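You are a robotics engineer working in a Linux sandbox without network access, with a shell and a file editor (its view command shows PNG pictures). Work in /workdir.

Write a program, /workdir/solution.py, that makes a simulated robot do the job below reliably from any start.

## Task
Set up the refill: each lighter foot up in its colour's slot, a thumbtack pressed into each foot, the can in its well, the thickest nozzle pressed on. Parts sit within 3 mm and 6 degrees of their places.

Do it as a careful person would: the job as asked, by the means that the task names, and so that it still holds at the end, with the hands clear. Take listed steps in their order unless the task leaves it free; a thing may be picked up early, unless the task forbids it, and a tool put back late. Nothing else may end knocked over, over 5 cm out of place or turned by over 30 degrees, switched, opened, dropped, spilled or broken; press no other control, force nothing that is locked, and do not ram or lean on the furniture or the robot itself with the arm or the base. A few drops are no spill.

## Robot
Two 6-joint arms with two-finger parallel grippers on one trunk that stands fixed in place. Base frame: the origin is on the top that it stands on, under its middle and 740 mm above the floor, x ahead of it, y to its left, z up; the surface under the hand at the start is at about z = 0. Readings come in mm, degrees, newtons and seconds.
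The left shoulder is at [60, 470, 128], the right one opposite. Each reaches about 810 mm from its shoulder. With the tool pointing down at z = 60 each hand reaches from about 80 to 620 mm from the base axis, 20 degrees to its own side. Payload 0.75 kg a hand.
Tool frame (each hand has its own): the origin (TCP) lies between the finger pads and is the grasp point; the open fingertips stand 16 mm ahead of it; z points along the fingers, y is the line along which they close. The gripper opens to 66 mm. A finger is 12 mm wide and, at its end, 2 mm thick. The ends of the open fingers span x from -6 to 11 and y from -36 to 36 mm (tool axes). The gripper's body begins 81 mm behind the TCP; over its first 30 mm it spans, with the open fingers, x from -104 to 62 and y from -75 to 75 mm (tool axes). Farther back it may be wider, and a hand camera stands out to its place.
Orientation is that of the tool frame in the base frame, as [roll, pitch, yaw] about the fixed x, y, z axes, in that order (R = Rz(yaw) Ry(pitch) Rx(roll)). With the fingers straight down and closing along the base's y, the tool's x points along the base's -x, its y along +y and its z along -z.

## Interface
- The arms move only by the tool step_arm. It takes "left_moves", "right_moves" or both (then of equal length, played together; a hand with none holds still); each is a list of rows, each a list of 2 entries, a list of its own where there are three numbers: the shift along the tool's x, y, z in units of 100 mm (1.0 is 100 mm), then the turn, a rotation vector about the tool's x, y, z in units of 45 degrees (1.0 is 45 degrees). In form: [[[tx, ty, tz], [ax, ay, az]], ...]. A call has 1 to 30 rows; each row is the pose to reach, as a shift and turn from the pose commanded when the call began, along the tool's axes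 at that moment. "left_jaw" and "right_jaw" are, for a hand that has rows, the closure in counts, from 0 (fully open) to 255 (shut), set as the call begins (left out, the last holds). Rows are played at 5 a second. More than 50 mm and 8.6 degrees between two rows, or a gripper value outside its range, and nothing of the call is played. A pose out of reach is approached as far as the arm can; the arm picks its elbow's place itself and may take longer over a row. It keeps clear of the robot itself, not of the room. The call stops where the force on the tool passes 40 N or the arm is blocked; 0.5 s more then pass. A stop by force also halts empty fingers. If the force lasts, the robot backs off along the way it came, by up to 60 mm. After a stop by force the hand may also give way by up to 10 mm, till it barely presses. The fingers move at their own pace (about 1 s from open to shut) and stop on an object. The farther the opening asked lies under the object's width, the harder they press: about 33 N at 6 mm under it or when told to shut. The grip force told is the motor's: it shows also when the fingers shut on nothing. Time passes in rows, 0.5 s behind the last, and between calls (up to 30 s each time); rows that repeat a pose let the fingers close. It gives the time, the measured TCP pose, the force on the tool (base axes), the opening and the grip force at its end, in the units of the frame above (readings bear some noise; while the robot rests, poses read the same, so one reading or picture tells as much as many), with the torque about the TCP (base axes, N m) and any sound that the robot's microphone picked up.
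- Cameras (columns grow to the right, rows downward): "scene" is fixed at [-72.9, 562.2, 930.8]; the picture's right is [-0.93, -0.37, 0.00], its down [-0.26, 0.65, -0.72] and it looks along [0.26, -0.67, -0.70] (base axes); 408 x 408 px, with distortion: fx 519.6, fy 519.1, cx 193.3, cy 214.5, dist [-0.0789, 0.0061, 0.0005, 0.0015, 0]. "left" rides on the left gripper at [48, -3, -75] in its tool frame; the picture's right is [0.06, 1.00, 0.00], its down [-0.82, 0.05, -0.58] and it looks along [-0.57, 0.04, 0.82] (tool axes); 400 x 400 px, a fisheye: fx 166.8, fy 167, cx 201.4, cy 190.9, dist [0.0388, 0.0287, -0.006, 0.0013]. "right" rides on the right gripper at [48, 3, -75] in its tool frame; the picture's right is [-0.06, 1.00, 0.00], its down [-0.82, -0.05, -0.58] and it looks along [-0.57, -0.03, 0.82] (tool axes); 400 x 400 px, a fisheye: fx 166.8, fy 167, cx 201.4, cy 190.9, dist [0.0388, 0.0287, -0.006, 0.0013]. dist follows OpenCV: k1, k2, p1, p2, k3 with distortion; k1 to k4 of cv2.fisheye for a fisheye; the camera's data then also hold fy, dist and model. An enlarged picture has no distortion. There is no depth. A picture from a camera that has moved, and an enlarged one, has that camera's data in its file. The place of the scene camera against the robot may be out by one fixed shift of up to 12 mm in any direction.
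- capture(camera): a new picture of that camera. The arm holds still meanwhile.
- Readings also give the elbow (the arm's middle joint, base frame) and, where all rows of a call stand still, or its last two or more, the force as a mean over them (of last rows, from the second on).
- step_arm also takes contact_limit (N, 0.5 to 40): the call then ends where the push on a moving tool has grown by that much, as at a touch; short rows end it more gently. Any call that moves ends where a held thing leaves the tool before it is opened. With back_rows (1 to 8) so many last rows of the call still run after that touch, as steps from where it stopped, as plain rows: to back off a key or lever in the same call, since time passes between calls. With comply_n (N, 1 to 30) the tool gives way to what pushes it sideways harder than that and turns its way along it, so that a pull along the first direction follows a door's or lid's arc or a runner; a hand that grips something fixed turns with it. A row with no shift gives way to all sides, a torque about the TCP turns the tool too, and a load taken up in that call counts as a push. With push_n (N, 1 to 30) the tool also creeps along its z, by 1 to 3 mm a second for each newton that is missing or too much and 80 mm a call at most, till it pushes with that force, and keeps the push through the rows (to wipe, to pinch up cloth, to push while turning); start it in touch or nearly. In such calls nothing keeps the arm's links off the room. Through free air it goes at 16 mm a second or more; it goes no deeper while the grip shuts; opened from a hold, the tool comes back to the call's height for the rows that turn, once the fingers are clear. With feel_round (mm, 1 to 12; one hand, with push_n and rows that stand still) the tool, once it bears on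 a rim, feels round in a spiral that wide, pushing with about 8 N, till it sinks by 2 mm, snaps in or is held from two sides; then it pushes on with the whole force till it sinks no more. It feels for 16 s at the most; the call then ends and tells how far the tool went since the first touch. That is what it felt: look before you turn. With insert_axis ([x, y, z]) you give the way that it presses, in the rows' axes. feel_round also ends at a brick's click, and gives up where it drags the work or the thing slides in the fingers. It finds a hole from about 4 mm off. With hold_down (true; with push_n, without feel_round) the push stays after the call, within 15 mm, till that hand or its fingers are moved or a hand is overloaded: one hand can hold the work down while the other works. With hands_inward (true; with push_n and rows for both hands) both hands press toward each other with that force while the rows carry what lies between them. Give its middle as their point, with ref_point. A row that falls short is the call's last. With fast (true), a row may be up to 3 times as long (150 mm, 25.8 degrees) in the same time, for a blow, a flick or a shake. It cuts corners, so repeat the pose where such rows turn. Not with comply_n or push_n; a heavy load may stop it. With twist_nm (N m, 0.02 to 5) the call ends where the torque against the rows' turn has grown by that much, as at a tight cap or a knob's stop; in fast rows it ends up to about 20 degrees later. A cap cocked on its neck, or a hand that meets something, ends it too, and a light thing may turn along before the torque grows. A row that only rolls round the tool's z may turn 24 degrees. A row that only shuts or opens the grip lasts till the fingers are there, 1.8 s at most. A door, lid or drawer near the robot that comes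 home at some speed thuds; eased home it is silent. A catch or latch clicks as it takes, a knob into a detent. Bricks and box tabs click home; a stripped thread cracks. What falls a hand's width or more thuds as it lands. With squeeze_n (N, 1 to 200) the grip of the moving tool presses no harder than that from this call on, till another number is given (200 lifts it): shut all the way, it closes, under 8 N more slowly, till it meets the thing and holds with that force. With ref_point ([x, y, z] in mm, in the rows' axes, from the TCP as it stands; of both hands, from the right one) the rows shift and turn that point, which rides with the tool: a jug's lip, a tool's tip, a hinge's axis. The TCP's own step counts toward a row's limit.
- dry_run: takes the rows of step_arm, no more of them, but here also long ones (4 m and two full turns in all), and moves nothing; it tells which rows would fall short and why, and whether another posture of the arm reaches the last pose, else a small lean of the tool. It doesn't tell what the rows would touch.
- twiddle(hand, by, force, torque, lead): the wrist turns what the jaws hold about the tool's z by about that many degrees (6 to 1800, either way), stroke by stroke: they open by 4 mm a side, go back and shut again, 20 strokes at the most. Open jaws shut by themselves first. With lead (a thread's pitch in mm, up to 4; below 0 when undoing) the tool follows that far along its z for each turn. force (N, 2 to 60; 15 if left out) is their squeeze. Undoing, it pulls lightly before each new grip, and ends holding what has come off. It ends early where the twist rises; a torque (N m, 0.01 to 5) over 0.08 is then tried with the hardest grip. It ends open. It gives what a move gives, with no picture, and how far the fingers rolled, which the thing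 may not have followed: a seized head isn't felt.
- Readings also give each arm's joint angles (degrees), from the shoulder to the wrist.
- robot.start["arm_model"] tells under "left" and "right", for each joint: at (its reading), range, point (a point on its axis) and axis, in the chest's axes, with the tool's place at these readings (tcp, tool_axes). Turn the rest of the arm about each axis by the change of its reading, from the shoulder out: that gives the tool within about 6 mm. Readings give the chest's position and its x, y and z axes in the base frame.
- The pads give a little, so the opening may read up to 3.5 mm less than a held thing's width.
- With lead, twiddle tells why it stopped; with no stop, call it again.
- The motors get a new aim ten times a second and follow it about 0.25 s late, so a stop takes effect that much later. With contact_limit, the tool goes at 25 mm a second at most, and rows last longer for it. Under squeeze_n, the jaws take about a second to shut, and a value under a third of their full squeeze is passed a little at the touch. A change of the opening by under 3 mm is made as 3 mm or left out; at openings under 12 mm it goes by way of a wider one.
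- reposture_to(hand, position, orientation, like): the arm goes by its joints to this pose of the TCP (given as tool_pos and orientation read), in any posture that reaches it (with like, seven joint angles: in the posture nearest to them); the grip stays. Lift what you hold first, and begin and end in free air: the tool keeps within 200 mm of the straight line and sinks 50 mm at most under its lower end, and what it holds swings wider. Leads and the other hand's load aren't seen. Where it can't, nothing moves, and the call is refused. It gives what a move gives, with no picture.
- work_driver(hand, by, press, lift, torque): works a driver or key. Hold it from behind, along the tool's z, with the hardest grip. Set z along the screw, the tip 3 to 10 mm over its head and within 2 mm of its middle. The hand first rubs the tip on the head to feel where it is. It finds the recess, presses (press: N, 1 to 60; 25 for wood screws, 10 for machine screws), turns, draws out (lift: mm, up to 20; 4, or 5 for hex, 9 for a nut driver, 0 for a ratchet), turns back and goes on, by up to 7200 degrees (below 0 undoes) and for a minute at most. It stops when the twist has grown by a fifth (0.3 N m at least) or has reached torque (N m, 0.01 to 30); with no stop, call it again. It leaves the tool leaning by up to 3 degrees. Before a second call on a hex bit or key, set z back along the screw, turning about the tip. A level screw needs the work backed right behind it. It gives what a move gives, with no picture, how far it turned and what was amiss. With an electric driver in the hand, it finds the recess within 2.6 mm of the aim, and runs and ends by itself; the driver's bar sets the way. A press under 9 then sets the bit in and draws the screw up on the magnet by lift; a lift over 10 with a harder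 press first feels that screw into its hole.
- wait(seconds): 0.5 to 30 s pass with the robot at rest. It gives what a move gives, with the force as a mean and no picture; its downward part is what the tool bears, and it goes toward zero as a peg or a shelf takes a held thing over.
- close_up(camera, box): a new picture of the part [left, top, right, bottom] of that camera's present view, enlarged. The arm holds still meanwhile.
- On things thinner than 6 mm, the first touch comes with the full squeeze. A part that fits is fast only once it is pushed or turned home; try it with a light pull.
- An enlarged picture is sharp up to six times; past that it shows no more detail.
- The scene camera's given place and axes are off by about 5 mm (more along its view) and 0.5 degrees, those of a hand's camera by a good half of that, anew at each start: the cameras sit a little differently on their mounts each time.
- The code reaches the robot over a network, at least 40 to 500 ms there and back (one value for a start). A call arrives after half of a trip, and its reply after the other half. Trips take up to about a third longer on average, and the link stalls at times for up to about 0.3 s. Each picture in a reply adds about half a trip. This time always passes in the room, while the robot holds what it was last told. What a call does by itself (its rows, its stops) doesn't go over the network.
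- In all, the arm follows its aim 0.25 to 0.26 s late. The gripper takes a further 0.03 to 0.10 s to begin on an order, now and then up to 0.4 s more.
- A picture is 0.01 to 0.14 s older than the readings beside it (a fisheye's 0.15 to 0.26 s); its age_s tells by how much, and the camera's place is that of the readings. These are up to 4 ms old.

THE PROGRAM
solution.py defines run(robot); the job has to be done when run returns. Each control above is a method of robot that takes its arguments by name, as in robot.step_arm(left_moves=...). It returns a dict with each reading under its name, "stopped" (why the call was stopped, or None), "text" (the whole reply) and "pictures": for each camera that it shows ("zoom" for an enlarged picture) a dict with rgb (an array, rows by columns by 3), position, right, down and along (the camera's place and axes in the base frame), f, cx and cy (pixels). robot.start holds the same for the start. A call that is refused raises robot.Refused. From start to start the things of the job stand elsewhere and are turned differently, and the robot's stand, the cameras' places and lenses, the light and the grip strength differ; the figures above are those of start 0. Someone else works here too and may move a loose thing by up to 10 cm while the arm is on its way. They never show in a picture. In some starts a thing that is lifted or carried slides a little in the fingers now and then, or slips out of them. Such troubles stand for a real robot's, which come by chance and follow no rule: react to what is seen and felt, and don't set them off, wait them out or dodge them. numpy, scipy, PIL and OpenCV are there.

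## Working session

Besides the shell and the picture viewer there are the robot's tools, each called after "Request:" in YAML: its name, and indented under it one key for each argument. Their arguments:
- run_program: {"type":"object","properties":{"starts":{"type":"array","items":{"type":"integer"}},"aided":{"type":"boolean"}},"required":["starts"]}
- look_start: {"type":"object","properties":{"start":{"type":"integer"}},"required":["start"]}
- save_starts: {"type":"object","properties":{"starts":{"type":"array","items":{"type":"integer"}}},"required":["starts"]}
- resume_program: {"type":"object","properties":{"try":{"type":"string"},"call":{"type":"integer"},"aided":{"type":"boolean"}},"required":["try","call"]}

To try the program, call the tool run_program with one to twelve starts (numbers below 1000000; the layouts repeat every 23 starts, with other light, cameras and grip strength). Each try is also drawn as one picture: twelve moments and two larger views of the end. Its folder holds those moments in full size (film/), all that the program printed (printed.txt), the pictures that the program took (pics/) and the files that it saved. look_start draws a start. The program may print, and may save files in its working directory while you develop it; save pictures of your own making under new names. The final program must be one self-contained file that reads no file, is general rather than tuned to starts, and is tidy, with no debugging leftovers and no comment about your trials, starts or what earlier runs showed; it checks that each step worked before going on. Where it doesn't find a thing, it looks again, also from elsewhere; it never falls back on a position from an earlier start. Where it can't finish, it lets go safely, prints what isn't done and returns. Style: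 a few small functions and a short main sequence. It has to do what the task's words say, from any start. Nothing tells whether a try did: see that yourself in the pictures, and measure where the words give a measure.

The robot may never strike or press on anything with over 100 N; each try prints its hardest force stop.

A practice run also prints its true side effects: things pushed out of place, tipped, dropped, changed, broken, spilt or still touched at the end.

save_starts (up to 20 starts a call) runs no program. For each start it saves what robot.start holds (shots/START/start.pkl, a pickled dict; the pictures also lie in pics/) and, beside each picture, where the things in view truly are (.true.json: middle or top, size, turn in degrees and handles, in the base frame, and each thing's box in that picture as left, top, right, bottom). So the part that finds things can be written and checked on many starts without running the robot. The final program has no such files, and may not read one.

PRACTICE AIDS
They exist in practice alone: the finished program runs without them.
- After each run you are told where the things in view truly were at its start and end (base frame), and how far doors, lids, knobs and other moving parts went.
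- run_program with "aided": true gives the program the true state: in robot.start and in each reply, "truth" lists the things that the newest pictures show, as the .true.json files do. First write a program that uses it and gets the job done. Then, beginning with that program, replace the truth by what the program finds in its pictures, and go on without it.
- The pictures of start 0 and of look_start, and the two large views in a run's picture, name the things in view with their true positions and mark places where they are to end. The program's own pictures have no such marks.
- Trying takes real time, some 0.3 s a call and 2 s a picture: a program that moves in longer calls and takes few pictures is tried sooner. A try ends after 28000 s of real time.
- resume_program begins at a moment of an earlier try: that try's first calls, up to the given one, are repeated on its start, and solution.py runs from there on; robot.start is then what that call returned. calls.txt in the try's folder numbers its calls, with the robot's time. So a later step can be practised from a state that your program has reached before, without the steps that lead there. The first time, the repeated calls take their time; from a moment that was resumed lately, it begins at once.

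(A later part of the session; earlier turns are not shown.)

```bash
cd /workdir && cat src/a_base.py src/b_view.py src/c_hand.py
```

```text
"""Sets up the lighter refill: lighters, thumbtacks, gas can and nozzle.

Both arms first calibrate themselves by looking at the rack. The hand cameras then find the loose parts. The right
hand carries each part to its place, while the left hand's camera watches from the side. Every part is pushed home and
looked at again before the next one is fetched. Lengths are in mm, angles in degrees, forces in N.
"""
import contextlib
import functools
import itertools
from typing import NamedTuple

import cv2
import numpy as np
from scipy.ndimage import binary_fill_holes, gaussian_filter1d, map_coordinates
from scipy.optimize import least_squares
from scipy.spatial.transform import Rotation

X, Y, UP = np.eye(3)


class Trouble(Exception):
    """A step did not work."""


class NoWay(Trouble):
    """A hand has no free way to its goal."""


# ---------------------------------------------------------------- poses (4 x 4; mm, degrees)

def pose(place=(0, 0, 0), turn=(0, 0, 0)):
    result = np.eye(4)
    result[:3, :3] = cv2.Rodrigues(np.radians(np.array(turn, float)))[0]
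    result[:3, 3] = place
    return result


def inverse(frame):
    return np.linalg.inv(frame)


def carry(frame, points):
    return np.asarray(points, float) @ frame[:3, :3].T + frame[:3, 3]


def gap(start, goal):
    """Shift and turn (base axes) that lead from one pose to another."""
    turn = Rotation.from_matrix(goal[:3, :3] @ start[:3, :3].T).as_rotvec(degrees=True)
    return np.r_[goal[:3, 3] - start[:3, 3], turn]


def moved(frame, shift, turn=(0, 0, 0)):
    result = pose(turn=turn) @ frame
    result[:3, 3] = frame[:3, 3] + shift
    return result


def raised(frame, floor):
    return moved(frame, max(0, floor - frame[2, 3]) * UP)


def backed(tool, distance):
    """The tool drawn back, midway between straight up and along its fingers."""
    return moved(tool, distance * (UP - tool[:3, 2]) / 2)


def tool_pose(place, heading=0, lean=0, roll=0):
    """Fingers down, then leaning toward the heading; at roll 0 the camera is on the low side."""
    return pose(place, heading * UP) @ pose(turn=(180 - lean) * Y) @ pose(turn=roll * UP)


def bearing(vector):
    return np.degrees(np.arctan2(vector[1], vector[0]))


def length(vector):
    return np.linalg.norm(vector, axis=-1)


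# ---------------------------------------------------------------- pictures

class View:
    """An enlarged picture and the pose of its camera."""

    def __init__(self, picture, camera):
        self.rgb, self.camera, self.covers = picture["rgb"], camera, []  # covers: convex things to be disregarded
        self.lens = np.array([[picture["f"], 0, picture["cx"]], [0, picture["f"], picture["cy"]], [0, 0, 1]])

    def pixels(self, points, camera=None):
        seen = carry(inverse(self.camera if camera is None else camera), points) @ self.lens.T
        return seen[..., :2] / np.maximum(seen[..., 2:], 1)

    def rays(self, pixels):
        ways = np.insert(np.asarray(pixels, float), 2, 1, -1) @ inverse(self.lens).T @ self.camera[:3, :3].T
        return ways / length(ways)[..., None]

    def on_level(self, pixels, z):
        ways, eye = self.rays(pixels), self.camera[:3, 3]
        return eye + ways * (z - eye[2]) / np.minimum(ways[..., 2:], -1e-3)

    def holds(self, points, margin=2):
        return (np.abs(self.pixels(points) - len(self.rgb) / 2) < len(self.rgb) / 2 - margin).all(-1)

    def in_front(self, piece):
        """So much of a convex piece as is well in front of the camera."""
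        def far(points):
            return carry(inverse(self.camera), points)[:, 2] > 20
        return piece if far(piece).all() else skin([piece])[far(skin([piece]))]

    def painted(self, pieces, grow=0):
        image = np.zeros(self.rgb.shape[:2], np.uint8)
        for piece in filter(len, map(self.in_front, pieces)):
            cv2.fillConvexPoly(image, cv2.convexHull((self.pixels(piece) * 16).astype(np.int32)), 1, shift=4)
        return cv2.dilate(image, np.ones((2 * grow + 1,) * 2)) > 0

    def hidden(self):
        return self.painted(self.covers, 3)

    def shown(self, frame, pairs, hidden=False):
        """Those pairs of points of the frame that are in the picture and not hidden."""
        pairs = pairs[self.holds(carry(frame, pairs[:, 0]), 4)]
        column, row = self.pixels(carry(frame, pairs[:, 0])).round().astype(int).T
        return pairs[~(self.hidden() | hidden)[row, column]]

    def sample(self, pixels):
        return np.stack([map_coordinates(plane, [pixels[..., 1], pixels[..., 0]], float, order=1, mode="nearest")
                         for plane in self.rgb.transpose(2, 0, 1)], -1)


def nearest_edges(view, pixels, normals, reach):
    """The strongest step of colour within reach of each pixel, along its normal."""
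    steps = np.arange(-reach - 2, reach + 2.1, 0.5)
    colours = view.sample(pixels[:, None] + normals[:, None] * steps[:, None])
    slope = length(gaussian_filter1d(colours, 1.5, axis=1, order=1))
    best = np.argmax((slope * np.exp(-0.5 * (steps / reach) ** 2))[:, 4:-4], 1) + 4
    before, peak, after = (slope[np.arange(len(best)), best + k] for k in (-1, 0, 1))
    offset = steps[best] + 0.25 * np.clip((before - after) / (before - 2 * peak + after - 1e-9), -1, 1)
    return pixels + normals * offset[:, None], peak > 2


def softened(misses, slack):
    """Misses as they count in a fit: those far beyond the slack count for little."""
    return slack * np.sign(misses) * np.sqrt(np.log1p((misses / slack) ** 2))


def fit_pose(views, frame, spread, match, reaches):
    """Moves the frame, by about the spread at most, onto what the views show. match(view, frame, reach) gives points
    and a function that tells how far their pixels are off. Of two cameras, the first may shift along its line of sight
    and the second up or down, till they agree. Gives the pose, its covariance and the share of points on their mark."""
    gives = [views[0].camera[:3, 2], UP] if len(views) == 2 else [np.zeros(3)]
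    values, spread = np.zeros(8), np.maximum([*spread, 0, 0], 1e-3)

    def placed(v, index):
        return moved(frame, v[:3] - v[6 + index] * gives[index], v[3:6])
    for reach in reaches:
        spread[6:] = 2 if reach < reaches[0] else 1e-3
        matches = [match(view, placed(values, index), reach) for index, view in enumerate(views)]

        def misses(v):
            return np.concatenate([off(views[index].pixels(carry(placed(v, index), points)))
                                   for index, (points, off) in enumerate(matches)])

        def costs(step):
            return np.r_[softened(misses(values + step * spread), reach / 6), values / spread + step]
        fit = least_squares(costs, 0 * values, ftol=1e-4, max_nfev=15)
        values = values + fit.x * spread
    hits, doubt = np.abs(misses(values)) < 0.7, inverse(fit.jac.T @ fit.jac) * np.outer(spread, spread)
    for view, give, shift in zip(views, gives, values[6:]):
        view.camera = moved(view.camera, shift * give)
    return moved(frame, values[:3], values[3:6]), doubt[:6, :6], hits.sum() / max(len(hits), 1)


def normals_of(ends):
    normals = (ends[..., 1, :] - ends[..., 0, :])[..., ::-1] * [1, -1]
    return normals / length(normals)[..., None]


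def fit_edges(views, frame, spread, outlines, reaches):
    """Moves outlines(view, frame), pairs of points close together on a thing's edges, onto the pictures' edges."""
    def match(view, at, reach):
        pairs = outlines(view, at)
        ends = view.pixels(carry(at, pairs))
        normals = normals_of(ends)
        edges, clear = nearest_edges(view, ends[:, 0], normals, reach)
        clear &= view.holds(carry(at, pairs[:, 0]), reach + 2)
        return pairs[:, 0], lambda pixels: np.where(clear, ((pixels - edges) * normals).sum(1), 1)
    return fit_pose(views, frame, spread, match, reaches)


def edge_strength(view, pairs):
    """The mean step of colour across the pairs of points."""
    ends = view.pixels(pairs)
    across = normals_of(ends) * max(1.5, 0.5 / view.scale)
    steps = length(view.sample(ends[..., 0, :] + across) - view.sample(ends[..., 0, :] - across))
    return np.minimum(steps, 40).sum(-1) / max(steps.shape[-1], 1)


def polygon_edges(corners, step, closed=True):
    corners = np.array(corners, float)
    pairs = []
    for start, end in zip(corners, np.roll(corners, -1, 0)[:None if closed else -1]):
        count = max(2, int(length(end - start) / step))
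        shares = (np.arange(count)[:, None, None] + [[0.5], [0.51]]) / count
        pairs.append(start + shares * (end - start))
    return np.concatenate(pairs)


def rectangle(x, y, z, dx, dy):
    return [(x + a * dx / 2, y + b * dy / 2, z) for a, b in ((-1, -1), (1, -1), (1, 1), (-1, 1))]


# Hue range (degrees) and least saturation, once the table is made grey.
HUES = {"red": (335, 375, 0.5), "yellow": (38, 62, 0.5), "purple": (245, 305, 0.3),
        "blue": (185, 230, 0.3), "green": (80, 175, 0.25), "wood": (12, 39, 0.3)}


def coloured(view, name):
    hue, saturation, value = cv2.split(cv2.cvtColor((view.rgb / view.grey).astype(np.float32), cv2.COLOR_RGB2HSV))
    low, high, least = HUES[name]
    return ((hue - low) % 360 < high - low) & (saturation > least) & (value > 0.03)


def blobs(view, mask, z, least, most):
    """Outlines, laid on the level z, of the mask's whole patches with an area (mm²) in the range."""
    contours = cv2.findContours(mask.astype(np.uint8), cv2.RETR_EXTERNAL, cv2.CHAIN_APPROX_NONE)[0]
    outlines = [view.on_level(c[:, 0], z) for c in contours if len(c) > 8 and 0 < c.min() and c.max() < len(mask) - 1]
    return [o for o in outlines if least < cv2.contourArea(o[:, :2].astype(np.float32)) < most]


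# ---------------------------------------------------------------- arms

JOINTS = [0, 1, 3, 4, 5, 6]
CAMERA_PLACE = {"left": (47.5, -2.9, -75.1), "right": (47.55, 2.85, -75.2)}
# What the readings don't tell: joint zeros, sag under gravity, the camera's seat.
FAULT_SPREAD = np.array([0.5, 1, 1, 3, 3, 3] + [1e-3, 1, 1, 1, 1, 1e-3] + [2.5] * 3 + [0.3] * 3)
PLAY = np.array([0.75, 1.8, 1.05, 1.5, 1.5, 1.8])  # enough to take up each joint's friction
SHOULDER = (60, -470, 0)  # the foot of the right arm
PARKED = {"left": (395, 470, 260), "right": (320, -420, 300)}
OPEN_AIR = {"right": (-90, -60, 220), "left": (-90, 260, 220)}
TRAVEL_Z = 190
SIGHT = np.array([-0.2, 0, 0.9797])  # clear of the fingers and near the middle of the lens


def camera_pose(picture):
    result = pose(picture["position"])
    result[:3, :3] = Rotation.from_matrix(np.c_[picture["right"], picture["down"], picture["along"]]).as_matrix()
    return result


class Hand:
    """One arm with its gripper and camera. Its poses are true ones: readings put right by self.faults."""

    def __init__(self, robot, side):
        self.robot, self.side, self.reply, self.sounds = robot, side, robot.start, []
        model = robot.start["arm_model"][side]
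        self.zero, self.limits, axes, points = (np.array(model[k])[JOINTS] for k in ("at", "range", "axis", "point"))
        self.axes = axes / length(axes)[:, None]
        self.home = self.read_pose()
        self.points = points + self.home[:3, 3] - model["tcp"]
        self.base, self.grey, self.resting = np.eye(4), None, True
        self.part = self.grasp = self.held = None  # the part that it holds, how it took it, its pose in the tool frame
        self.fisheye = robot.start["pictures"][side]
        self.mount = inverse(self.home) @ camera_pose(self.fisheye)
        self.picture_shift = self.home[:3, :3] @ (self.mount[:3, 3] - CAMERA_PLACE[side])
        self.mount[:3, 3] = CAMERA_PLACE[side]
        self.faults = np.zeros(len(FAULT_SPREAD))

    def call(self, control, **arguments):
        self.reply = getattr(self.robot, control)(**arguments)
        self.sounds += [self.reply["heard"]] if self.reply.get("heard") else []
        return self.reply

    def read(self, name):
        return np.array(self.reply[f"{self.side}_{name}"])

    def read_pose(self):
        return pose(self.read("tool_pos"), Rotation.from_euler("xyz", self.read("orientation"), True).as_rotvec(True))

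    def joints(self):
        return self.read("joint angles")[JOINTS]

    def chain(self, joints):
        """The tool's pose, and its shift and turn for a degree of each joint."""
        frame, axes, points = np.eye(4), [], []
        for axis, point, angle in zip(self.axes, self.points, joints - self.zero):
            axes.append(frame[:3, :3] @ axis)
            points.append(carry(frame, point))
            frame = frame @ pose(point, axis * angle) @ pose(-point)
        tool = frame @ self.home
        return tool, np.c_[np.radians(np.cross(axes, tool[:3, 3] - points)), axes].T

    def correction(self, joints, faults=None):
        """Takes a pose as it is read to the true one, both in the robot's base frame."""
        faults = self.faults if faults is None else faults
        tool, rates = self.chain(joints)
        weight = -(rates[2] + np.cross(rates[3:].T, -100 * np.radians(tool[:3, 2]))[:, 2]) / np.radians(300)
        return self.chain(joints + faults[:6] + faults[6:12] * weight)[0] @ inverse(tool)

    def seat(self, faults=None):
        """The camera's true pose in the tool frame."""
        faults = self.faults if faults is None else faults
        return moved(self.mount, faults[12:15], faults[15:])

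    def where(self):
        return self.base @ self.correction(self.joints()) @ self.read_pose()

    def solve(self, goal, spare=8):
        """Joint angles that bring the tool to the goal with degrees to spare, wrist and elbow bent; else None."""
        goal = inverse(self.base) @ goal
        wrist = carry(goal, [0, 0, -200]) - self.points[1]
        joints = np.array([bearing(wrist) * self.axes[0, 2], 0, 90, 0, 80, 0])
        for _ in range(40):
            tool, rates = self.chain(joints)
            miss = gap(tool, goal)
            if length(miss) < 0.05:
                break
            step = np.linalg.solve(rates.T @ rates + 1e-3 * np.eye(6), rates.T @ miss)
            joints += step * min(1, 25 / np.abs(step).max())
        else:
            return None
        if joints[4] < 0:
            joints[3:] = joints[3] + 180, -joints[4], joints[5] + 180
        joints = (joints + 180) % 360 - 180
        lowest = np.maximum(self.limits[:, 0], [-180, -180, 36, -180, 14, -180])
        return joints if np.all((lowest + spare < joints) & (joints < self.limits[:, 1] - spare)) else None

    def reaches(self, goal):
        return all(self.solve(tool) is not None for tool in (goal, raised(goal, TRAVEL_Z)))

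    def admits(self, goal):
        """Whether the robot finds that the arm keeps clear of its body at the goal, with some room to spare."""
        inward = (carry(self.base, self.points[0]) - goal[:3, 3]) * [1, 1, 0]
        step = gap(self.where(), moved(goal, 20 * inward / length(inward) - 6 * UP))
        return "no clear posture" not in self.robot.dry_run(**self.rows([step]))["text"]

    def rows(self, steps):
        """Shifts and turns (base axes), each counted from where the hand is now, as the robot takes them."""
        axes = (self.base @ self.read_pose())[:3, :3]
        return {f"{self.side}_moves": [[(s[:3] @ axes / 100).tolist(), (s[3:] @ axes / 45).tolist()] for s in steps]}

    def play(self, steps, **options):
        stopped = self.call("step_arm", **self.rows(steps), **options)["stopped"]
        if stopped and "left the tool" in stopped:
            raise Trouble(f"the {self.side} hand has lost its hold")
        return stopped

    def follow(self, path):
        for first in range(0, len(path), 24):
            here, stretch = self.where() if first == 0 else path[first - 1], path[first:first + 24]
            if self.play([gap(here, tool) for tool in stretch]):
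                raise Trouble(f"the {self.side} arm was stopped: {self.reply['stopped']}")
            if "out of reach" in self.reply["text"] and length(gap(self.where(), stretch[-1])[:3]) > 40:
                raise NoWay(f"the {self.side} arm falls short of {stretch[-1][:3, 3].round()}")

    def move(self, goal, pace=1.0):
        """Goes straight to the goal."""
        here = self.where()
        way = gap(here, goal)
        self.follow([moved(here, s * way[:3], s * way[3:]) for s in eased(way, pace)])

    def route(self, goal, floor, start=None):
        """Poses that lead by the joints from the start, or else from here, to the goal, raised to the floor."""
        start, first = (self.where(), self.joints()) if start is None else (start, self.solve(start, 1))
        last = self.solve(goal, 1)
        if last is None:
            raise NoWay(f"the {self.side} arm can't reach {goal[:3, 3].round()}")
        coarse = [self.base @ self.chain(joints)[0] for joints in np.linspace(first, last, 9)]
        way = sum(np.abs(gap(a, b)) for a, b in zip(coarse, coarse[1:]))
        ends = gap(coarse[0], start), gap(coarse[-1], goal)
        path = []
        for share in eased(way, 1.0):
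            rest = (1 - share) * ends[0] + share * ends[1]
            tool = self.base @ self.chain(first + share * (last - first))[0]
            path.append(raised(moved(tool, rest[:3], rest[3:]), floor))
        return path

    def draw_in(self):
        """Bends an outstretched arm by its joints, for along a line its elbow might bend the wrong way."""
        joints = self.read("joint angles")
        joints += (65 - joints[3]) * np.array([0, -0.66, 0, 1, 0, -0.34, 0])
        tool = self.chain(joints[JOINTS])[0]
        self.call("reposture_to", hand=self.side, position=tool[:3, 3].tolist(), like=joints.tolist(),
                  orientation=Rotation.from_matrix(tool[:3, :3]).as_euler("xyz", True).tolist())

    def rise(self, floor):
        """Goes straight up to the floor, or else a little toward the open air."""
        try:
            self.move(raised(self.where(), floor))
        except NoWay:
            aside = (OPEN_AIR[self.side] - self.where()[:3, 3]) * [1, 1, 0]
            self.move(moved(raised(self.where(), floor), 30 * aside / length(aside)))

    def cross(self, goal, floor):
        """Rises to the floor and crosses at that height or more, till it is over the goal."""
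        if self.read("joint angles")[3] < 28:
            self.draw_in()
        if self.where()[2, 3] < floor:
            self.rise(floor)
        self.follow(self.route(goal, floor))

    def parked(self):
        return self.base @ tool_pose(PARKED[self.side])

    def close_in(self, goal, tolerance, tip=(0, 0, 0), tries=6):
        """Comes down to the goal again and again, every joint moving one way so that its friction is the same
        each time, till the tip (tool frame) is within the tolerance of its place."""
        way = gap(self.where(), goal)
        if length(way[:3]) > 10 or length(way[3:]) > 3:
            self.move(moved(goal, 6 * UP), 0.6)
        rates = self.chain(self.joints())[1]
        back = -rates @ (np.copysign(PLAY, np.linalg.solve(rates, np.r_[-UP, 0, 0, 0]))) + np.r_[4 * UP, 0, 0, 0]
        for attempt in range(tries):
            way = gap(self.where(), goal) * (1 if attempt < 2 else 0.6)
            self.play([(way + back) * share for share in (0.3, 0.7, 1)]
                      + [way + back * share ** 2 for share in np.linspace(1, 0, 17)])
            miss = carry(goal, tip) - carry(self.where(), tip)
            if length(miss * [1, 1, 0.5]) < tolerance:
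                break

    def push(self, goal, force):
        """Goes down to the goal and beyond, till it meets the force or something snaps home. Gives the height left."""
        rest = np.clip(self.read("contact_force")[2], 0, 5)
        for _ in range(40):
            way = gap(self.where(), goal)
            step = np.r_[way[:2] / 2 * (length(way[:2]) > 0.7), np.clip(way[2] / 4, -5, -1.5), 0, 0, 0]
            stopped = self.play([step / 2, step]) or self.reply.get("heard")
            if stopped or self.read("contact_force")[2] - rest > force or gap(self.where(), goal)[2] > 4:
                break
        return -gap(self.where(), goal)[2]

    def ease_off(self):
        """Takes back what it still presses down with."""
        for _ in range(12):
            if self.read("contact_force")[2] < 7:
                break
            self.play([np.r_[self.read("contact_force")[2] / 8 * UP, 0, 0, 0]] * 2)

    def feel_in(self, force):
        """Feels round for the way in, pushing down with the force."""
        self.play([np.zeros(6)] * 5, push_n=force, feel_round=3, insert_axis=(-self.read_pose()[2, :3]).tolist())

    def wait(self, seconds):
        self.call("wait", seconds=seconds)

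    def jaws(self, opening):
        if abs(opening - self.read("width")) > 1:
            self.play([np.zeros(6)] * 3, **{f"{self.side}_jaw": int(np.clip(255 * (1 - opening / 66), 0, 255))})

    def grip(self, gently):
        """Shuts the fingers with their whole force, perhaps gently at first."""
        for squeeze in (6, 200, 200, 200)[not gently:]:
            self.play([np.zeros(6)] * 6, squeeze_n=squeeze, **{f"{self.side}_jaw": 255})
            if squeeze == 200 and self.read("gripper_force") > 15:
                break

    def facing(self, point, distance, tool):
        """The pose, turned like the tool, whose camera has the point at that distance."""
        return moved(tool, point - tool[:3, 3]) @ pose(-distance * SIGHT - self.mount[:3, 3])

    def look(self, point, radius):
        """An enlarged picture of what lies within the radius of the point."""
        eye, lens = carry(inverse(self.where() @ self.seat()), point), self.fisheye
        angle = np.arctan2(length(eye[:2]), eye[2])
        reach = lens["f"] * angle * np.polyval(np.r_[lens["dist"][::-1], 1], angle ** 2)
        offset = min(reach, 140) * eye[:2] / length(eye[:2])
        widest = (np.sqrt(2 * 180 ** 2 - np.ptp(np.abs(offset)) ** 2) - np.abs(offset).sum()) / 2
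        half = np.clip(lens["f"] * np.arctan2(radius, length(eye)), 25, widest)
        middle = offset + [lens["cx"], lens["cy"]]
        box = np.r_[middle - half, middle + half].tolist()
        picture = self.robot.close_up(camera=self.side, box=box)["pictures"]["zoom"]
        read = moved(camera_pose(picture), -self.picture_shift) @ inverse(self.mount)
        view = View(picture, self.base @ self.correction(self.joints()) @ read @ self.seat())
        view.joints, view.read, view.scale = self.joints(), read, length(eye) / picture["f"]
        view.grey = table_grey(view) if self.grey is None else self.grey
        view.covers = [carry(self.where(), finger) for finger in fingers(self.read("width"))]
        return view


def eased(way, pace):
    """Shares of a way, row by row, that start and end gently."""
    rows = int(2 + max(length(way[:3]) / 24, length(way[3:]) / 4.5) / pace)
    return (1 - np.cos(np.pi * np.arange(1, rows + 1) / rows)) / 2
```

```bash
cd /workdir && cat src/d_rack.py src/e_shape.py src/f_room.py
```

```text
# ---------------------------------------------------------------- the rack, and calibration on it
# From here on the origin lies on the table under the rack's middle, x away from the robot, y to the left.

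RACK_TOP, RACK_FLOOR = 36, 6
PATCH_X, SLOT_X, SLOT_YS, WELL = -22, 6, (-10, 40, 90), (0, -75)
COLOURS = ("red", "yellow", "purple")
PATCH_EDGES = np.concatenate([polygon_edges(rectangle(PATCH_X, y, RACK_TOP + 0.5, 18, 28), 3) for y in SLOT_YS])
RACK_EDGES = np.concatenate([PATCH_EDGES, polygon_edges(rectangle(-0.1, 0, RACK_TOP, 71.7, 229.5), 5),
                             polygon_edges(rectangle(-110.1, 0, 14, 29.8, 249.6), 8)])


def table_grey(view):
    pixels = view.rgb.reshape(-1, 3).astype(float)
    dull = (np.ptp(pixels, axis=1) < 0.35 * pixels.max(1)) & (pixels.max(1) > 60)
    return np.median(pixels[dull], 0)


def patch_rows(view):
    """Poses of the rack that would explain three coloured patches in a row."""
    spots = [[o.mean(0) for o in blobs(view, coloured(view, c), RACK_TOP, 280, 750)] for c in COLOURS]
    for row in itertools.product(*spots):
        left, middle, right = sorted(row, key=lambda spot: -spot[1])
        if abs(length(left - right) - 100) < 14 and length(left + right - 2 * middle) < 10:
            yield pose(middle, (bearing(left - right) - 90) * UP) @ pose((-PATCH_X, -SLOT_YS[1], -RACK_TOP))


def sight_rack(view, guesses):
    """The rack's pose as this view has it, with a weight for its six values; None if it isn't seen well."""
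    best, best_share = None, 0.6
    for rack in guesses:
        for edges, tilt, reaches in ((PATCH_EDGES, 0.7, (8, 6, 4)), (RACK_EDGES, 4, (8, 6, 4, 3, 2))):
            rack, doubt, share = fit_edges([view], rack, [20, 20, 20, tilt, tilt, 4], lambda *_: edges, reaches)
        if share > best_share:
            doubt += np.diag([0.25, 0.25, 0.25, 0.05, 0.05, 0.05]) ** 2
            best, best_share = (rack, inverse(np.linalg.cholesky(doubt))), share
    return best


def calibrate(hand, sightings):
    """Finds the arm's faults and its base's pose that agree best with its sightings of the rack."""
    spread = np.r_[FAULT_SPREAD, 50, 50, 0.5, 1]

    def base(v):
        return pose(v[-4:-1], v[-1] * UP)

    def misses(v):
        for view, seen, weight in sightings:
            camera = base(v) @ hand.correction(view.joints, v[:-4]) @ view.read @ hand.seat(v[:-4])
            yield from weight @ gap(np.eye(4), camera @ seen)
    usual = np.r_[0 * hand.faults, hand.base[:2, 3], 0, 0]
    now = np.r_[hand.faults, hand.base[:3, 3], bearing(hand.base[:, 0])]
    values = least_squares(lambda v: np.r_[list(misses(v)), (v - usual) / spread], now,
                           x_scale=spread, loss="soft_l1", f_scale=2, ftol=1e-4).x
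    hand.faults, hand.base = values[:-4], base(values)


def slot_colours(views):
    """The colours of the patches beside the slots."""
    @functools.cache
    def shown(colour, y):
        patch = rectangle(PATCH_X, y, RACK_TOP, 14, 24)
        return sum(np.sum(coloured(view, colour) & view.painted([patch])) for view in views)
    return max(itertools.permutations(COLOURS), key=lambda order: sum(map(shown, order, SLOT_YS)))


FIRST_LOOK = (330, -170, 0)  # the middle of the bench in the robot's frame: the first, wide looks for the rack go here
# Heading, lean, roll and distance of the looks at the rack.
RACK_LOOKS = {
    "right": [(0, -10, 0, 290), (0, 0, 60, 290), (0, 0, 100, 280), (45, 20, 130, 290), (60, 40, 60, 300),
              (60, 20, 0, 270), (90, 25, -40, 280), (45, 20, -120, 280), (0, 0, -50, 280), (-30, 25, -30, 280),
              (-60, 20, 30, 280), (0, 15, 0, 260), (0, 38, 0, 300)],
    "left": [(-80, 35, 0, 310), (-80, 40, 60, 320), (-50, 35, 0, 310), (-40, 45, 40, 350), (-80, 35, -60, 310),
             (-90, 45, 0, 340), (-80, 50, -130, 330), (-110, 45, 0, 360)]}


def learn_arm(hand):
    """Looks at the rack from many sides and calibrates the arm on it."""
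    middle, sightings = np.array([-30, 0, 30]), []
    for heading, lean, roll, distance in RACK_LOOKS[hand.side]:
        goal = hand.facing(middle, distance, tool_pose(middle, heading, lean, roll))
        if not hand.reaches(goal):
            continue
        with contextlib.suppress(NoWay):
            hand.cross(goal, TRAVEL_Z)
        hand.wait(1)
        view = hand.look(middle, 130 if sightings else 220)
        found = sight_rack(view, [np.eye(4), *patch_rows(view)])
        if found:
            sightings.append((view, inverse(view.camera) @ found[0], found[1]))
            calibrate(hand, sightings)
    if len(sightings) < 4:
        raise Trouble(f"the {hand.side} hand doesn't see the rack")
    hand.grey = np.median([view.grey for view, _, _ in sightings], 0)


# ---------------------------------------------------------------- shapes, and fitting them to pictures
# A shape is a list of convex pieces. A part's z points up once it is in its place.

def turned(*pieces, flat=1.0):
    """A solid of revolution from pieces of (height, radius), flattened along x."""
    angles = np.linspace(0, 2 * np.pi, 32, endpoint=False)
    return [np.concatenate([np.c_[flat * r * np.cos(angles), r * np.sin(angles), np.full(32, z)] for z, r in piece])
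            for piece in pieces]


def block(low, high):
    return np.array(list(itertools.product(*zip(low, high))), float)


LIGHTER = turned([(0, 12.0), (-1, 12.4), (-70, 12.4)], flat=0.555)
TACK = turned([(0, 4.45), (0.8, 4.45), (2.3, 3.6), (3.7, 2.3)], [(3.7, 2.3), (9.8, 2)],
              [(9.8, 2), (10.4, 3), (11.4, 3.65), (12.1, 3.65), (12.9, 3.2), (13.1, 1.5)])
PIN = turned([(0, 0.55), (-7.6, 0.55), (-9, 0.05)])
NOZZLE = turned([(0, 3.7), (0.6, 3.8), (3.2, 3.65), (4.6, 2.65)], [(4.6, 2.65), (10.8, 2.55), (13, 1.7)])
CAN = turned([(-125.3, 19.3), (-12.6, 19.3)])
CAN_TOP = turned([(-12.6, 19.6), (-9.5, 19.6)], [(-9.5, 17.5), (-2.3, 12.5)], [(-2.3, 13.55), (0, 13.55)],
                 [(0, 1.4), (12.1, 1.4)])
ON_TABLE = (10, 10, 0, 0, 0, 30)  # the spread of a thing that can only slide and turn on its support


def silhouette(view, frame, shape, bare=()):
    """Pairs of points close together on the shape's outline, as far as the view shows it beside the bare pieces."""
    def hull_of(piece):
        return piece[cv2.convexHull(view.pixels(carry(frame, piece)).astype(np.float32), returnPoints=False)[:, 0]]
    pairs = np.concatenate([polygon_edges(hull, np.ptp(hull, axis=0).max() / 30) for hull in map(hull_of, shape)])
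    inner = cv2.erode(view.painted([carry(frame, piece) for piece in shape]).astype(np.uint8), np.ones((5, 5))) > 0
    return view.shown(frame, pairs, inner | view.painted([carry(frame, piece) for piece in bare], 1))


def outline_distances(mask):
    """How far each pixel lies outside the mask's outline; below zero inside."""
    outside, inside = (cv2.distanceTransform(side.astype(np.uint8), cv2.DIST_L2, 5) for side in (~mask, mask))
    return outside.clip(0, 400) - inside.clip(0, 400)


def fit_masks(views, masks, kind, frame, spread):
    """Moves the outline of the kind's coloured part onto the masks' outlines."""
    fields = dict(zip(views, map(outline_distances, masks)))

    def match(view, at, _):
        return (silhouette(view, at, kind.shape, kind.bare)[:, 0],
                lambda pixels: map_coordinates(fields[view], pixels.T[::-1], float, 1, "nearest") / 8)
    return fit_pose(views, frame, spread, match, (15, 6, 2.2, 1.1))[0]


def dark_outline(view, kind, frame):
    """The share of the kind's outline along which the view is darker inside than outside."""
    ends = view.pixels(carry(frame, silhouette(view, frame, kind.shape)))
    across = normals_of(ends) * max(1.5, 0.7 / view.scale)
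    outside, inside = (view.sample(ends[:, 0] + side * across).mean(-1) + 1 for side in (1, -1))
    return np.sum(outside > 1.25 * inside) / max(len(ends), 20)


def agreement(views, masks, kind, frame):
    """How well the kind's coloured part in this frame agrees with the masks (0 to 1).
    Highlights leave gaps in the black nozzle's mask, so its outline counts as well."""
    shared, joint = 0, 1
    pieces, bare = ([carry(frame, piece) for piece in shape] for shape in (kind.shape, kind.bare))
    for view, mask in zip(views, masks):
        inside, near, shown = view.painted(pieces), view.painted(pieces, 12), ~(view.hidden() | view.painted(bare))
        shared += np.sum(inside & mask & shown)
        joint += np.sum((inside | mask & near) & shown)
    outline = np.mean([dark_outline(view, kind, frame) for view in views]) if kind is NOZZLES else 0
    return max(shared / joint, (shared / joint + outline) / 2)


def fit_silhouette(views, kind, frame, spread, reaches):
    """Moves the kind's outline onto the edges in the views."""
    return fit_edges(views, frame, spread, lambda view, at: silhouette(view, at, kind.shape + kind.bare), reaches)[0]


def find_pin(views, masks, kind, frame):
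    """Fits a held thumbtack to the first view, tipped in several ways, and slides it along that view's ray
    till its pin lies on a thin streak in the second."""
    (front, side), fits = views, []
    for tip in (0, -17, 17, -32, 32):
        tipped = frame @ pose(6.5 * UP, tip * Y) @ pose(-6.5 * UP)
        guess = fit_masks([front], masks, kind, tipped, (1.5, 1, 1.5, 1.5, 1.5, 0))
        ray = guess[:3, 3] - front.camera[:3, 3]
        shifts = np.arange(-6, 6, 0.15)[:, None] * ray / length(ray)
        pins = carry(guess, np.linspace(-7.5, -3, 14)[:, None] * UP) + shifts[:, None]
        left, middle, right = (side.sample(side.pixels(pins + across * side.camera[:3, 0])) for across in (-1, 0, 1))
        contrast = np.sqrt(((middle - left) * (middle - right)).sum(-1).clip(0))
        streak = gaussian_filter1d(np.percentile(contrast, 35, axis=1), 2)
        guess = moved(guess, shifts[np.argmax(streak)] * (streak.max() > 8))
        fits.append((agreement(views, masks, kind, guess) + min(streak.max(), 25) / 300 - 0.03 * (tip != 0), guess))
    return max(fits, key=lambda fit: fit[0])[1]


def mask_of(view, colour):
    """Where the view shows the colour, without specks and without the holes that highlights and labels leave."""
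    if colour == "black":
        value = cv2.GaussianBlur((view.rgb / view.grey).max(2), (0, 0), 0.8)
        around = cv2.morphologyEx(value, cv2.MORPH_CLOSE, np.ones((max(21, int(10 / view.scale) | 1),) * 2))
        mask = value < np.clip(0.45 * around, 0.24, 0.45)
    else:
        mask = cv2.morphologyEx(coloured(view, colour).astype(np.uint8), cv2.MORPH_CLOSE, np.ones((3, 3))) > 0
    mask = cv2.morphologyEx((mask & ~view.hidden()).astype(np.uint8), cv2.MORPH_OPEN, np.ones((3, 3)))
    if colour == "blue" and mask.any():
        cv2.fillConvexPoly(mask, cv2.convexHull(cv2.findNonZero(mask)), 1)
    return binary_fill_holes(mask)


def lying(place, heading, dip=0):
    """A part on its side, with its lower end toward the heading and raised by dip."""
    return pose(place, heading * UP) @ pose(turn=-(90 + dip) * Y) @ pose(turn=180 * UP)


def can_edges(view, frame):
    """The rims and the stem of the can's top, as far as they face this view."""
    front = bearing(carry(inverse(frame), view.camera[:3, 3]))
    rims = []
    for radius, z, span in ((19.6, -9.5, 90), (17.5, -9.5, 90), (19.6, -12.6, 55), (13.55, 0, 175),
                            (10.9, 0, 175), (13.55, -2.3, 55), (4.85, 0, 100), (1.4, 12.1, 160)):
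        angles = np.radians(front + np.linspace(-span, span, 8 + int(radius * span / 90)))[:, None] + [0, 0.01]
        rims.append(np.stack([radius * np.cos(angles), radius * np.sin(angles), np.full(angles.shape, z)], -1))
    sides = [carry(pose(turn=front * UP), polygon_edges([(0, y, 1.7), (0, y, 10.7)], 1.2, False)) for y in (1.4, -1.4)]
    return view.shown(frame, np.concatenate(rims + sides))


def fit_can(views, frame, spread):
    """Searches round the frame for the can's top, each view at its own best height.
    Gives its pose and the share of its rims that is on an edge."""
    shifts = np.stack(np.meshgrid(*(np.arange(-2 * reach, 2 * reach + 0.5) for reach in spread[:3]), indexing="ij"), -1)
    strengths = [edge_strength(view, carry(frame, can_edges(view, frame)) + shifts[..., None, None, :])
                 - 0.02 * length(shifts) for view in views]
    best = np.unravel_index(np.argmax(sum(strength.max(2) for strength in strengths)), shifts.shape[:2])
    found = [shifts[best][np.argmax(strength[best])] for strength in strengths]
    views[-1].camera = moved(views[-1].camera, found[0] - found[-1])
    return fit_edges(views, moved(frame, found[0]), (*spread[:3], 0, 0, 0), can_edges, (5, 3, 2, 2))[::2]


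# ---------------------------------------------------------------- room to move

class Box:
    """An obstacle: a box in a frame, with rounded edges."""

    def __init__(self, low, high, frame=np.eye(4), rounding=0):
        self.corners, self.rounding = carry(frame, block(low, high)), rounding
        self.into = inverse(frame @ pose(np.add(low, high) / 2))
        self.half = np.subtract(high, low) / 2 - rounding

    def distance(self, points):
        beyond = np.abs(carry(self.into, points)) - self.half
        return length(np.maximum(beyond, 0)) + np.minimum(beyond.max(-1), 0) - self.rounding


TABLE = Box((-900, -900, -99), (900, 900, -5))
RACK = [Box((-36, -115, -20), (36, 115, RACK_TOP)),  # the block with the slots and the well
        Box((-125, -125, -20), (-95, 125, 14))]  # the strip for the nozzles
BRACKETS = Box((-10, -134, -20), (10, 134, 2))
OTHER_NOZZLES = Box((-115, -110, 0), (-105, -20, 28))
NEXT_BENCH = [Box((-250, 395, -20), (400, 900, 175)), Box((140, 270, -20), (400, 900, 270))]
ANYWHERE = Box((-330, -400, -20), (140, 330, 145))  # where the can may stand while it hasn't been found
GRIPPER_BODY = [block((-40, -76, -105), (30, 76, -75)), block((30, -22, -97), (62, 22, -73)),
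                block((-104, -25, -120), (-40, 25, -88)), block((-118, -25, -140), (-40, 25, -120)),
                block((-38, -38, -240), (38, 38, -105))]


def post(frame, radius, height):
    """An eight-sided post."""
    return [Box((-radius, -0.42 * radius, -20), (radius, 0.42 * radius, height), frame @ pose(turn=turn * UP))
            for turn in (0, 45, 90, 135)]


def fingers(opening):
    """The two fingers in the tool frame."""
    finger = np.array([(x, y, z) for z, xs, ys in ((16.7, (-1.2, 8.9), (0, 1.4)), (-25, (-21, 20), (3.8, 23)),
                                                   (-50, (-28, 28), (6, 28))) for x in xs for y in ys])
    return [(finger + opening / 2 * Y) * [1, side, 1] for side in (1, -1)]


def skin(pieces, shares=(0, 0.05, 0.12, 0.22, 0.35, 0.5, 0.67, 0.84, 1)):
    """Points along the lines between each piece's corners."""
    lines = np.array([pair for piece in pieces for pair in itertools.combinations(piece, 2)])
    return np.concatenate([lines[:, 0] + share * (lines[:, 1] - lines[:, 0]) for share in shares])


@functools.cache
def gripper(opening):
    tips = [finger[first:first + 8] for finger in fingers(opening) for first in (0, 4)]
    return np.unique(skin(tips + GRIPPER_BODY).round(1), axis=0)


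def rooms(tool, points, obstacles):
    """The room that points of the tool frame have to each obstacle, less a margin that grows from the fingertips."""
    margins = 0.08 * length(points - [4, 0, 12])
    points = carry(tool, points)
    return np.array([(box.distance(points) - margins).min() for box in obstacles])


def room(tool, points, obstacles):
    return rooms(tool, points, obstacles).min()


def lack(spare, wanted):
    return np.sum(np.maximum(wanted - spare, 0) ** 2)


def in_well(points):
    return length(points[..., :2] - WELL) < 23


def in_sight(eye, point, obstacles):
    ray = np.linspace(eye, point, 60)[:-2]
    blocked = np.any([box.distance(ray) < 0 for box in obstacles], 0)
    return not np.any(blocked & ~(in_well(point) & (length(ray[:, :2] - point[:2]) < 6)))


def best_floor(hand, start, goal, obstacles, points):
    """The lowest height at which the hand can cross to the goal with ease, and the rooms that it then has."""
    ends, spares = (hand.where() if start is None else start, goal), {}
    for floor in range(70, 340, 30):
        if floor > TRAVEL_Z and any(hand.solve(raised(end, floor), -5) is None for end in ends):
            break
        path = hand.route(goal, floor, start)
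        spares[floor] = np.min([rooms(tool, points, obstacles) for tool in path[::2] + path[-1:]], 0)
        if spares[floor].min() > 15:
            break
    return min(spares.items(), key=lambda item: lack(item[1], 15) + item[0] / 10)


def ways(hand, goal):
    """Rows of stops that lead to the goal: directly, or by the open air, where there is room to turn."""
    air, direct = OPEN_AIR[hand.side], hand.route(goal, 0)
    first, middle, last = (moved(tool, share * (air - tool[:3, 3]))
                           for tool, share in ((direct[0], 1), (direct[len(direct) // 2], 0.5), (goal, 1)))
    return [[*stops, goal] for stops in ((), (first, last), (first,), (last,), (middle,))
            if all(hand.solve(stop) is not None for stop in stops)]


def travel(hand, goal, obstacles, points):
    """Goes up, across and down to the goal. The way needn't have more room than its ends have."""
    at_start, at_goal = (rooms(end, points, obstacles) for end in (hand.where(), goal))
    wanted, plans = np.minimum(at_start, at_goal).clip(None, 9) - 1, []
    for stops in ways(hand, goal):
        floors, spares = zip(*(best_floor(hand, *leg, obstacles, points) for leg in zip([None, *stops], stops)))
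        plans.append((np.min(spares, 0), zip(stops, floors)))
        if lack(plans[-1][0], wanted) < 1:
            break
    spare, legs = min(plans, key=lambda plan: lack(plan[0], wanted))
    if np.any(spare < at_start.clip(None, 0) - 3):
        raise NoWay(f"the {hand.side} hand has no free way to {goal[:3, 3].round()}")
    for stop, floor in legs:
        hand.cross(stop, floor)
    hand.move(goal)


def viewpoint(hand, point, distance, obstacles, slant):
    """A free pose from which the hand's camera sees the point, about so many degrees from straight above."""
    here, points = hand.where(), gripper(66)
    goals = [hand.facing(point, distance, tool_pose(point, heading, lean, roll)) for heading in range(0, 360, 30)
             for lean in (0, 12, 25, 40) for roll in (0, 90, 180, 270) if lean or not roll]

    def cost(goal):
        return abs(np.degrees(np.arccos(-goal[2, :3] @ SIGHT)) - slant) + 0.1 * length(gap(here, goal)[3:])
    for goal in sorted(goals, key=cost):
        if (in_sight(carry(goal, hand.mount[:3, 3]), point, obstacles) and room(goal, points, obstacles) > 15
                and hand.reaches(goal)):
            return goal
    return None
```

```bash
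cd /workdir && cat src/g_find.py src/h_bench.py
```

```text
# ---------------------------------------------------------------- the parts, and finding them in a picture

class Kind(NamedTuple):
    name: str
    shape: list  # its coloured part
    bare: list  # its other pieces
    ends: tuple  # lowest and highest z of all of it
    half: tuple  # half its size along x and y
    rest: tuple  # lying: the height of its origin, and how far its lower end is raised (degrees)
    metal: tuple  # the z range of its metal end
    leans: tuple  # how far the tool leans to pick it up standing, the best first
    grip: float  # the z at which it is gripped
    widths: tuple  # what the opening may read when it is held
    entry: float  # how deep it goes into its place
    leeway: float  # how exactly it has to be aimed
    swivel: float  # how far it may turn in the fingers
    near: float  # the distance for a close look


LIGHTERS = Kind("lighter", LIGHTER, [], ends=(-81, 0), half=(6.9, 12.4), rest=(6.9, 0), metal=(-80, -72),
                leans=(), grip=-16, widths=(20, 28), entry=30, leeway=0.9, swivel=12, near=190)
TACKS = Kind("thumbtack", TACK, PIN, ends=(-9, 13.1), half=(4.5, 4.5), rest=(4.45, 4), metal=(),
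             leans=(), grip=7.5, widths=(2.5, 23.1), entry=9, leeway=0.6, swivel=12, near=150)
NOZZLES = Kind("nozzle", NOZZLE, [], ends=(0, 13), half=(3.8, 3.8), rest=(3.8, 11), metal=(),
               leans=(0, 15, 30, 42), grip=10.5, widths=(2, 14), entry=6, leeway=0.4, swivel=0.2, near=150)
CANS = Kind("can", CAN, CAN_TOP, ends=(-127.3, 12.1), half=(19.6, 19.6), rest=(19.6, 0), metal=(-5, 10),
            leans=(0, 20), grip=-26, widths=(34, 42), entry=30, leeway=0.8, swivel=12, near=260)


class Part:
    """A part that belongs at a place in the frame of its base: another part, or else the rack."""

    def __init__(self, kind, colour, place, base=None):
        self.kind, self.colour, self.place, self.base = kind, colour, place, base
        self.frame, self.hints, self.laid_at = None, [], []  # where it is, where it may be, where it has been laid
        self.seated, self.done, self.tries = False, False, 0

    @property
    def name(self):
        return f"{self.colour} {self.kind.name}" + (f" on the {self.base.name}" if self.base else "")

    def goal(self):
        return pose(carry(self.base.frame, self.place) if self.base else self.place)

    def middle(self, frame=None):
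        return carry(self.frame if frame is None else frame, np.mean(self.kind.ends) * UP)

    def centre(self, frame):
        """The middle of its coloured part."""
        heights = np.vstack(self.kind.shape)[:, 2]
        return carry(frame, (heights.min() + heights.max()) / 2 * UP)

    def level(self, frame):
        """The height of what it rests on."""
        if standing(frame):
            return frame[2, 3] + self.kind.ends[0]
        return carry(frame, np.vstack(self.kind.shape))[:, 2].min()

    def box(self, frame=None, grow=0):
        half, (low, high) = np.add(self.kind.half, grow), self.kind.ends
        return Box((*-half, low - grow), (*half, high + grow), self.frame if frame is None else frame, 0.5 * half[0])


def standing(frame):
    return frame[2, 2] > 0.7


def level_under(view, pixel):
    """The height of the surface that the view shows at the pixel."""
    if in_well(view.on_level(pixel, RACK_TOP)):
        return RACK_FLOOR
    for box in (*RACK, BRACKETS):
        top = box.corners[:, 2].max()
        if box.distance(view.on_level(pixel, top + 4) - 5 * UP) < 0:
            return top
    return 0


def metal_end(view, kind, frame):
    """How busy the picture is where the part's metal end would be."""
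    grid = np.array([(kind.half[0] * np.sign(frame[2, 0]) / 2, y, z)
                     for y in np.linspace(-0.8, 0.8, 12) * kind.half[1] for z in np.linspace(*kind.metal, 6)])
    return length(np.diff(view.sample(view.pixels(carry(frame, grid))).reshape(12, 6, 3), axis=0)).mean()


def fit_patch(view, mask, kind, frame, spread=ON_TABLE):
    frame = fit_masks([view], [mask], kind, frame, spread)
    return frame, agreement([view], [mask], kind, frame)


def fit_outline(view, mask, kind, pixels):
    """The pose in which a part of that kind best explains a patch of the mask, with its score."""
    level, (height, dip) = level_under(view, pixels.mean(0)), kind.rest
    outline = view.on_level(pixels, level + height)
    centre, along = outline.mean(0), np.linalg.svd(outline - outline.mean(0), full_matrices=False)[2][0]
    middle = np.mean([extreme(np.vstack(kind.shape)[:, 2]) for extreme in (min, max)])
    guesses = [lying(centre, bearing(way), dip) @ pose(-middle * UP) for way in (along, -along)]
    fits = [fit_patch(view, mask, kind, moved(guess, (level + height - guess[2, 3]) * UP)) for guess in guesses]
    fits = [max(fits, key=lambda fit: metal_end(view, kind, fit[0]) if kind.metal else fit[1])]
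    if kind.leans or kind is TACKS:  # it may stand; a thumbtack on its head
        turn, above = (180, kind.ends[1] - middle) if kind is TACKS else (0, middle - kind.ends[0])
        guess = pose(view.on_level(pixels.mean(0), level + above), turn * X) @ pose(-middle * UP)
        fits.append(fit_patch(view, mask, kind, guess, (above, above, 0, 0, 0, 0)))
    return max(fits, key=lambda fit: fit[1])


def spot(view, part):
    """Poses, each with its score, in which the view may show the part."""
    kind, mask = part.kind, mask_of(view, part.colour)
    if kind is CANS:
        return [fit_outline(view, mask, kind, np.argwhere(mask)[:, ::-1])] if mask.sum() > 200 else []
    area = np.ptp(np.vstack(kind.shape)[:, 2]) * 2 * kind.half[1]
    outlines = blobs(view, mask, kind.half[0], 0.15 * area, 2.5 * area)
    return [fit_outline(view, mask, kind, view.pixels(outline)) for outline in outlines]


def leaflet_box(frame, half_width):
    """The leaflet, which leans back from its lower edge at the frame."""
    return Box((0, -half_width, 0), (120, half_width, 300), frame @ pose(turn=27 * Y))


def find_leaflet(views):
    """The leaflet's lower edge is the long straight step from the table up to its brighter paper."""
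    xs, ys = np.arange(45, 260, 2.0), np.arange(-420, 360, 10.0)
    points = np.stack(np.meshgrid(xs, ys, [0], indexing="ij"), -1)[:, :, 0]
    total, count = np.zeros((2, *points.shape[:2]))
    for view in views:
        hidden = view.painted(view.covers, 10).astype(np.uint8)
        seen = view.holds(points, 6) & (cv2.remap(hidden, view.pixels(points).astype(np.float32), None, 0) == 0)
        far, near = (view.sample(view.pixels(points + 3 * side * X)).mean(-1) + 1 for side in (1, -1))
        total += seen * np.clip(np.log(far / near), -0.3, 0.3)
        count += seen
    steps, edges = total / np.maximum(count, 1), []
    for x, turn in itertools.product(xs, range(-25, 26)):
        line = x - ys * np.tan(np.radians(turn))
        sums = np.convolve(map_coordinates(steps, [(line - xs[0]) / 2, range(len(ys))], order=1), np.ones(42), "same")
        edges.append((sums.max(), line[sums.argmax()], ys[sums.argmax()] - 5, turn))
    strength, x, y, turn = max(edges)
    return leaflet_box(pose((x - 2, y, 0), turn * UP), 222) if strength > 4 else None


def find_clutter(views, known):
    """Boxes round the wooden things that don't belong to the job."""
    boxes = []
    for view in views:
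        mask = mask_of(view, "wood") & ~view.painted([box.corners for box in known], 6)
        for outline in blobs(view, mask, 12, 2100, 20000):
            middle, size, turn = cv2.minAreaRect(outline[:, :2].astype(np.float32))
            half = np.divide(size, 2)
            boxes.append(Box((*-half, -20), (*half, 38), pose((*middle, 0), turn * UP)))
    return boxes


# ---------------------------------------------------------------- the bench, and what lies where on it

STATIONS = [(*WELL, 45)] + [(x, y, 45) for row, y in enumerate((-250, -90, 70, 230))
                            for x in (55, -95, -245)[::(-1) ** row]]
SURVEYS = [((0, 0, 0), 0), ((-50, 60, 0), 15), ((40, -60, 0), 30)]  # shift of the stations, slant of the looks
FAR_SIDE = leaflet_box(pose(60 * X), 260)  # the hands keep out of this till the leaflet has been found
SLOTS = Box((-10, -30, 0), (22, 110, 60))
HOLES = [SLOTS, Box((-21, -96, 0), (21, -54, 30))]  # their shadows look like the nozzle


class Bench:
    """The two hands, the parts of the job and all else that is in their way."""

    def __init__(self, robot):
        self.right, self.left = Hand(robot, "right"), Hand(robot, "left")
        self.lighters = [Part(LIGHTERS, colour, (SLOT_X, y, RACK_FLOOR + 81)) for colour, y in zip(COLOURS, SLOT_YS)]
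        self.tacks = [Part(TACKS, "green", (0, 0, 0), lighter) for lighter in self.lighters]
        self.can = Part(CANS, "blue", (*WELL, RACK_FLOOR + 127.3))
        self.nozzle = Part(NOZZLES, "black", (0, 0, 6.7), self.can)
        self.parts = [*self.lighters, *self.tacks, self.can, self.nozzle]
        self.furniture, self.leaflet = [OTHER_NOZZLES, *NEXT_BENCH], FAR_SIDE
        self.missed = []  # tool poses in which a grasp has failed

    def obstacles(self, *but):
        return [TABLE, *RACK, *self.furniture, self.leaflet,
                *(part.box() for part in self.parts if part.frame is not None and part not in but)]

    def go(self, hand, goal):
        """Brings the hand, and the part that it may hold, to the goal."""
        part, points = hand.part, gripper(float(hand.read("width")))
        if part:
            points = np.r_[points, skin([part.box(hand.held).corners])]
        hand.resting = False
        travel(hand, goal, self.obstacles(part) + [ANYWHERE] * (self.can.frame is None), points)

    def rest(self, hand):
        if not hand.resting:
            self.go(hand, hand.parked())
            hand.resting = True

    def use(self, hand):
        """Takes the other hand out of this one's way."""
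        self.rest(self.left if hand is self.right else self.right)

    def look(self, point, distance, radius, slant=0):
        """A picture of the point by the handier hand; None if neither gets there."""
        for hand in (self.right, self.left)[::1 if point[1] < 170 else -1]:
            goal = viewpoint(hand, point, distance, self.obstacles(), slant)
            if goal is not None:
                self.use(hand)
                hand.jaws(66)
                with contextlib.suppress(NoWay):
                    self.go(hand, goal)
                    hand.wait(1)
                    return hand.look(point, radius)
        return None

    def sightings(self, part, views):
        """Where the views may show the part, each pose with its score, the likeliest first."""
        others = [other for other in self.parts if other.frame is not None and other is not part]
        for view in views:
            view.covers += [self.leaflet.corners] + [other.box(grow=3 * (part.kind in (other.kind, NOZZLES))).corners
                                                     for other in others if other.seated]
        taken = [*self.furniture[1:], *(other.box(grow=4 * (part.kind is NOZZLES)) for other in others)]
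        taken += HOLES * (part.kind is NOZZLES)
        fits = [fit for view in views for fit in spot(view, part)
                if all(box.distance(part.middle(fit[0])) > 0 for box in taken)]
        return sorted(fits, key=lambda fit: -fit[1])


def map_bench(bench, views):
    """Notes what stays where it is: the leaflet, other things in the way, the colours of the slots."""
    bench.leaflet = find_leaflet(views) or FAR_SIDE
    bench.furniture += find_clutter(views, (bench.leaflet, *RACK))
    for lighter, colour in zip(bench.lighters, slot_colours(views)):
        lighter.colour = colour


def survey(bench, shift, slant):
    """Looks over the whole bench and notes for each loose part where it may be."""
    loose = [part for part in (bench.can, *bench.lighters, *bench.tacks, bench.nozzle) if not part.seated]
    for part in loose:
        part.frame = None
    views = [view for view in (bench.look(np.add(station, shift), 270, 130, slant) for station in STATIONS) if view]
    if bench.leaflet is FAR_SIDE:
        map_bench(bench, views)
    for part in loose:
        part.hints = []
        for frame, score in bench.sightings(part, views):
            new = all(length(part.middle(frame) - part.middle(hint)) > 15 for hint in part.hints)
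            if new and (score > 0.4 or part.kind is CANS):
                part.hints.append(frame)
        if part.kind is CANS:
            confirm(bench, part)
        elif part.hints:
            part.frame = part.hints[0]


def refit(views, part, frame, spread):
    """The part's pose near the frame, and how well it is seen."""
    kind = part.kind
    if kind is CANS and standing(frame) and spread[4] < 1:
        frame, share = fit_can(views, frame, spread)
        return frame, share + 0.25
    masks = [mask_of(view, part.colour) for view in views]
    if kind is TACKS and len(views) == 2 and not part.seated:
        frame = find_pin(views, masks, kind, frame)
    else:
        frame = fit_masks(views, masks, kind, frame, spread)
    if len(views) == 2:
        frame = fit_silhouette(views, kind, frame, spread, (6, 4, 3, 2))
    return frame, agreement(views, masks, kind, frame)


def close_look(bench, part, frame):
    """The part as a close look at the frame shows it, with its score."""
    slant = 35 if part.kind is CANS and standing(frame) else 0
    view = bench.look(part.middle(frame), part.kind.near + 20, 30 + np.ptp(part.kind.ends) / 2, slant)
    return (bench.sightings(part, [view] if view else []) + [(frame, 0)])[0]


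def confirm(bench, part):
    """Takes close looks at the places where the part may be, till one of them shows it."""
    while part.hints:
        hint, part.frame = part.hints.pop(0), None
        frame, score = close_look(bench, part, hint)
        if score > 0.4 and (length(part.middle(frame) - part.middle(hint)) > 25 or standing(frame) != standing(hint)):
            frame, score = close_look(bench, part, frame)
        if part.kind is CANS and score > 0.4 and standing(frame):
            view = bench.look(frame[:3, 3], 190, 45, 25)
            frame, score = refit([view], part, frame, (10, 10, 0, 0, 0, 0)) if view else (frame, 0)
        if score > (0.5 if in_well(part.middle(frame)) else 0.66):
            part.frame, part.hints = frame, [frame]
            return True
    part.frame = None
    return False


def find(bench, part):
    for shift, slant in SURVEYS:
        if confirm(bench, part):
            return
        survey(bench, shift, slant)
    if not confirm(bench, part):
        part.tries += 3
        raise Trouble(f"the {part.name} is nowhere to be seen")
```

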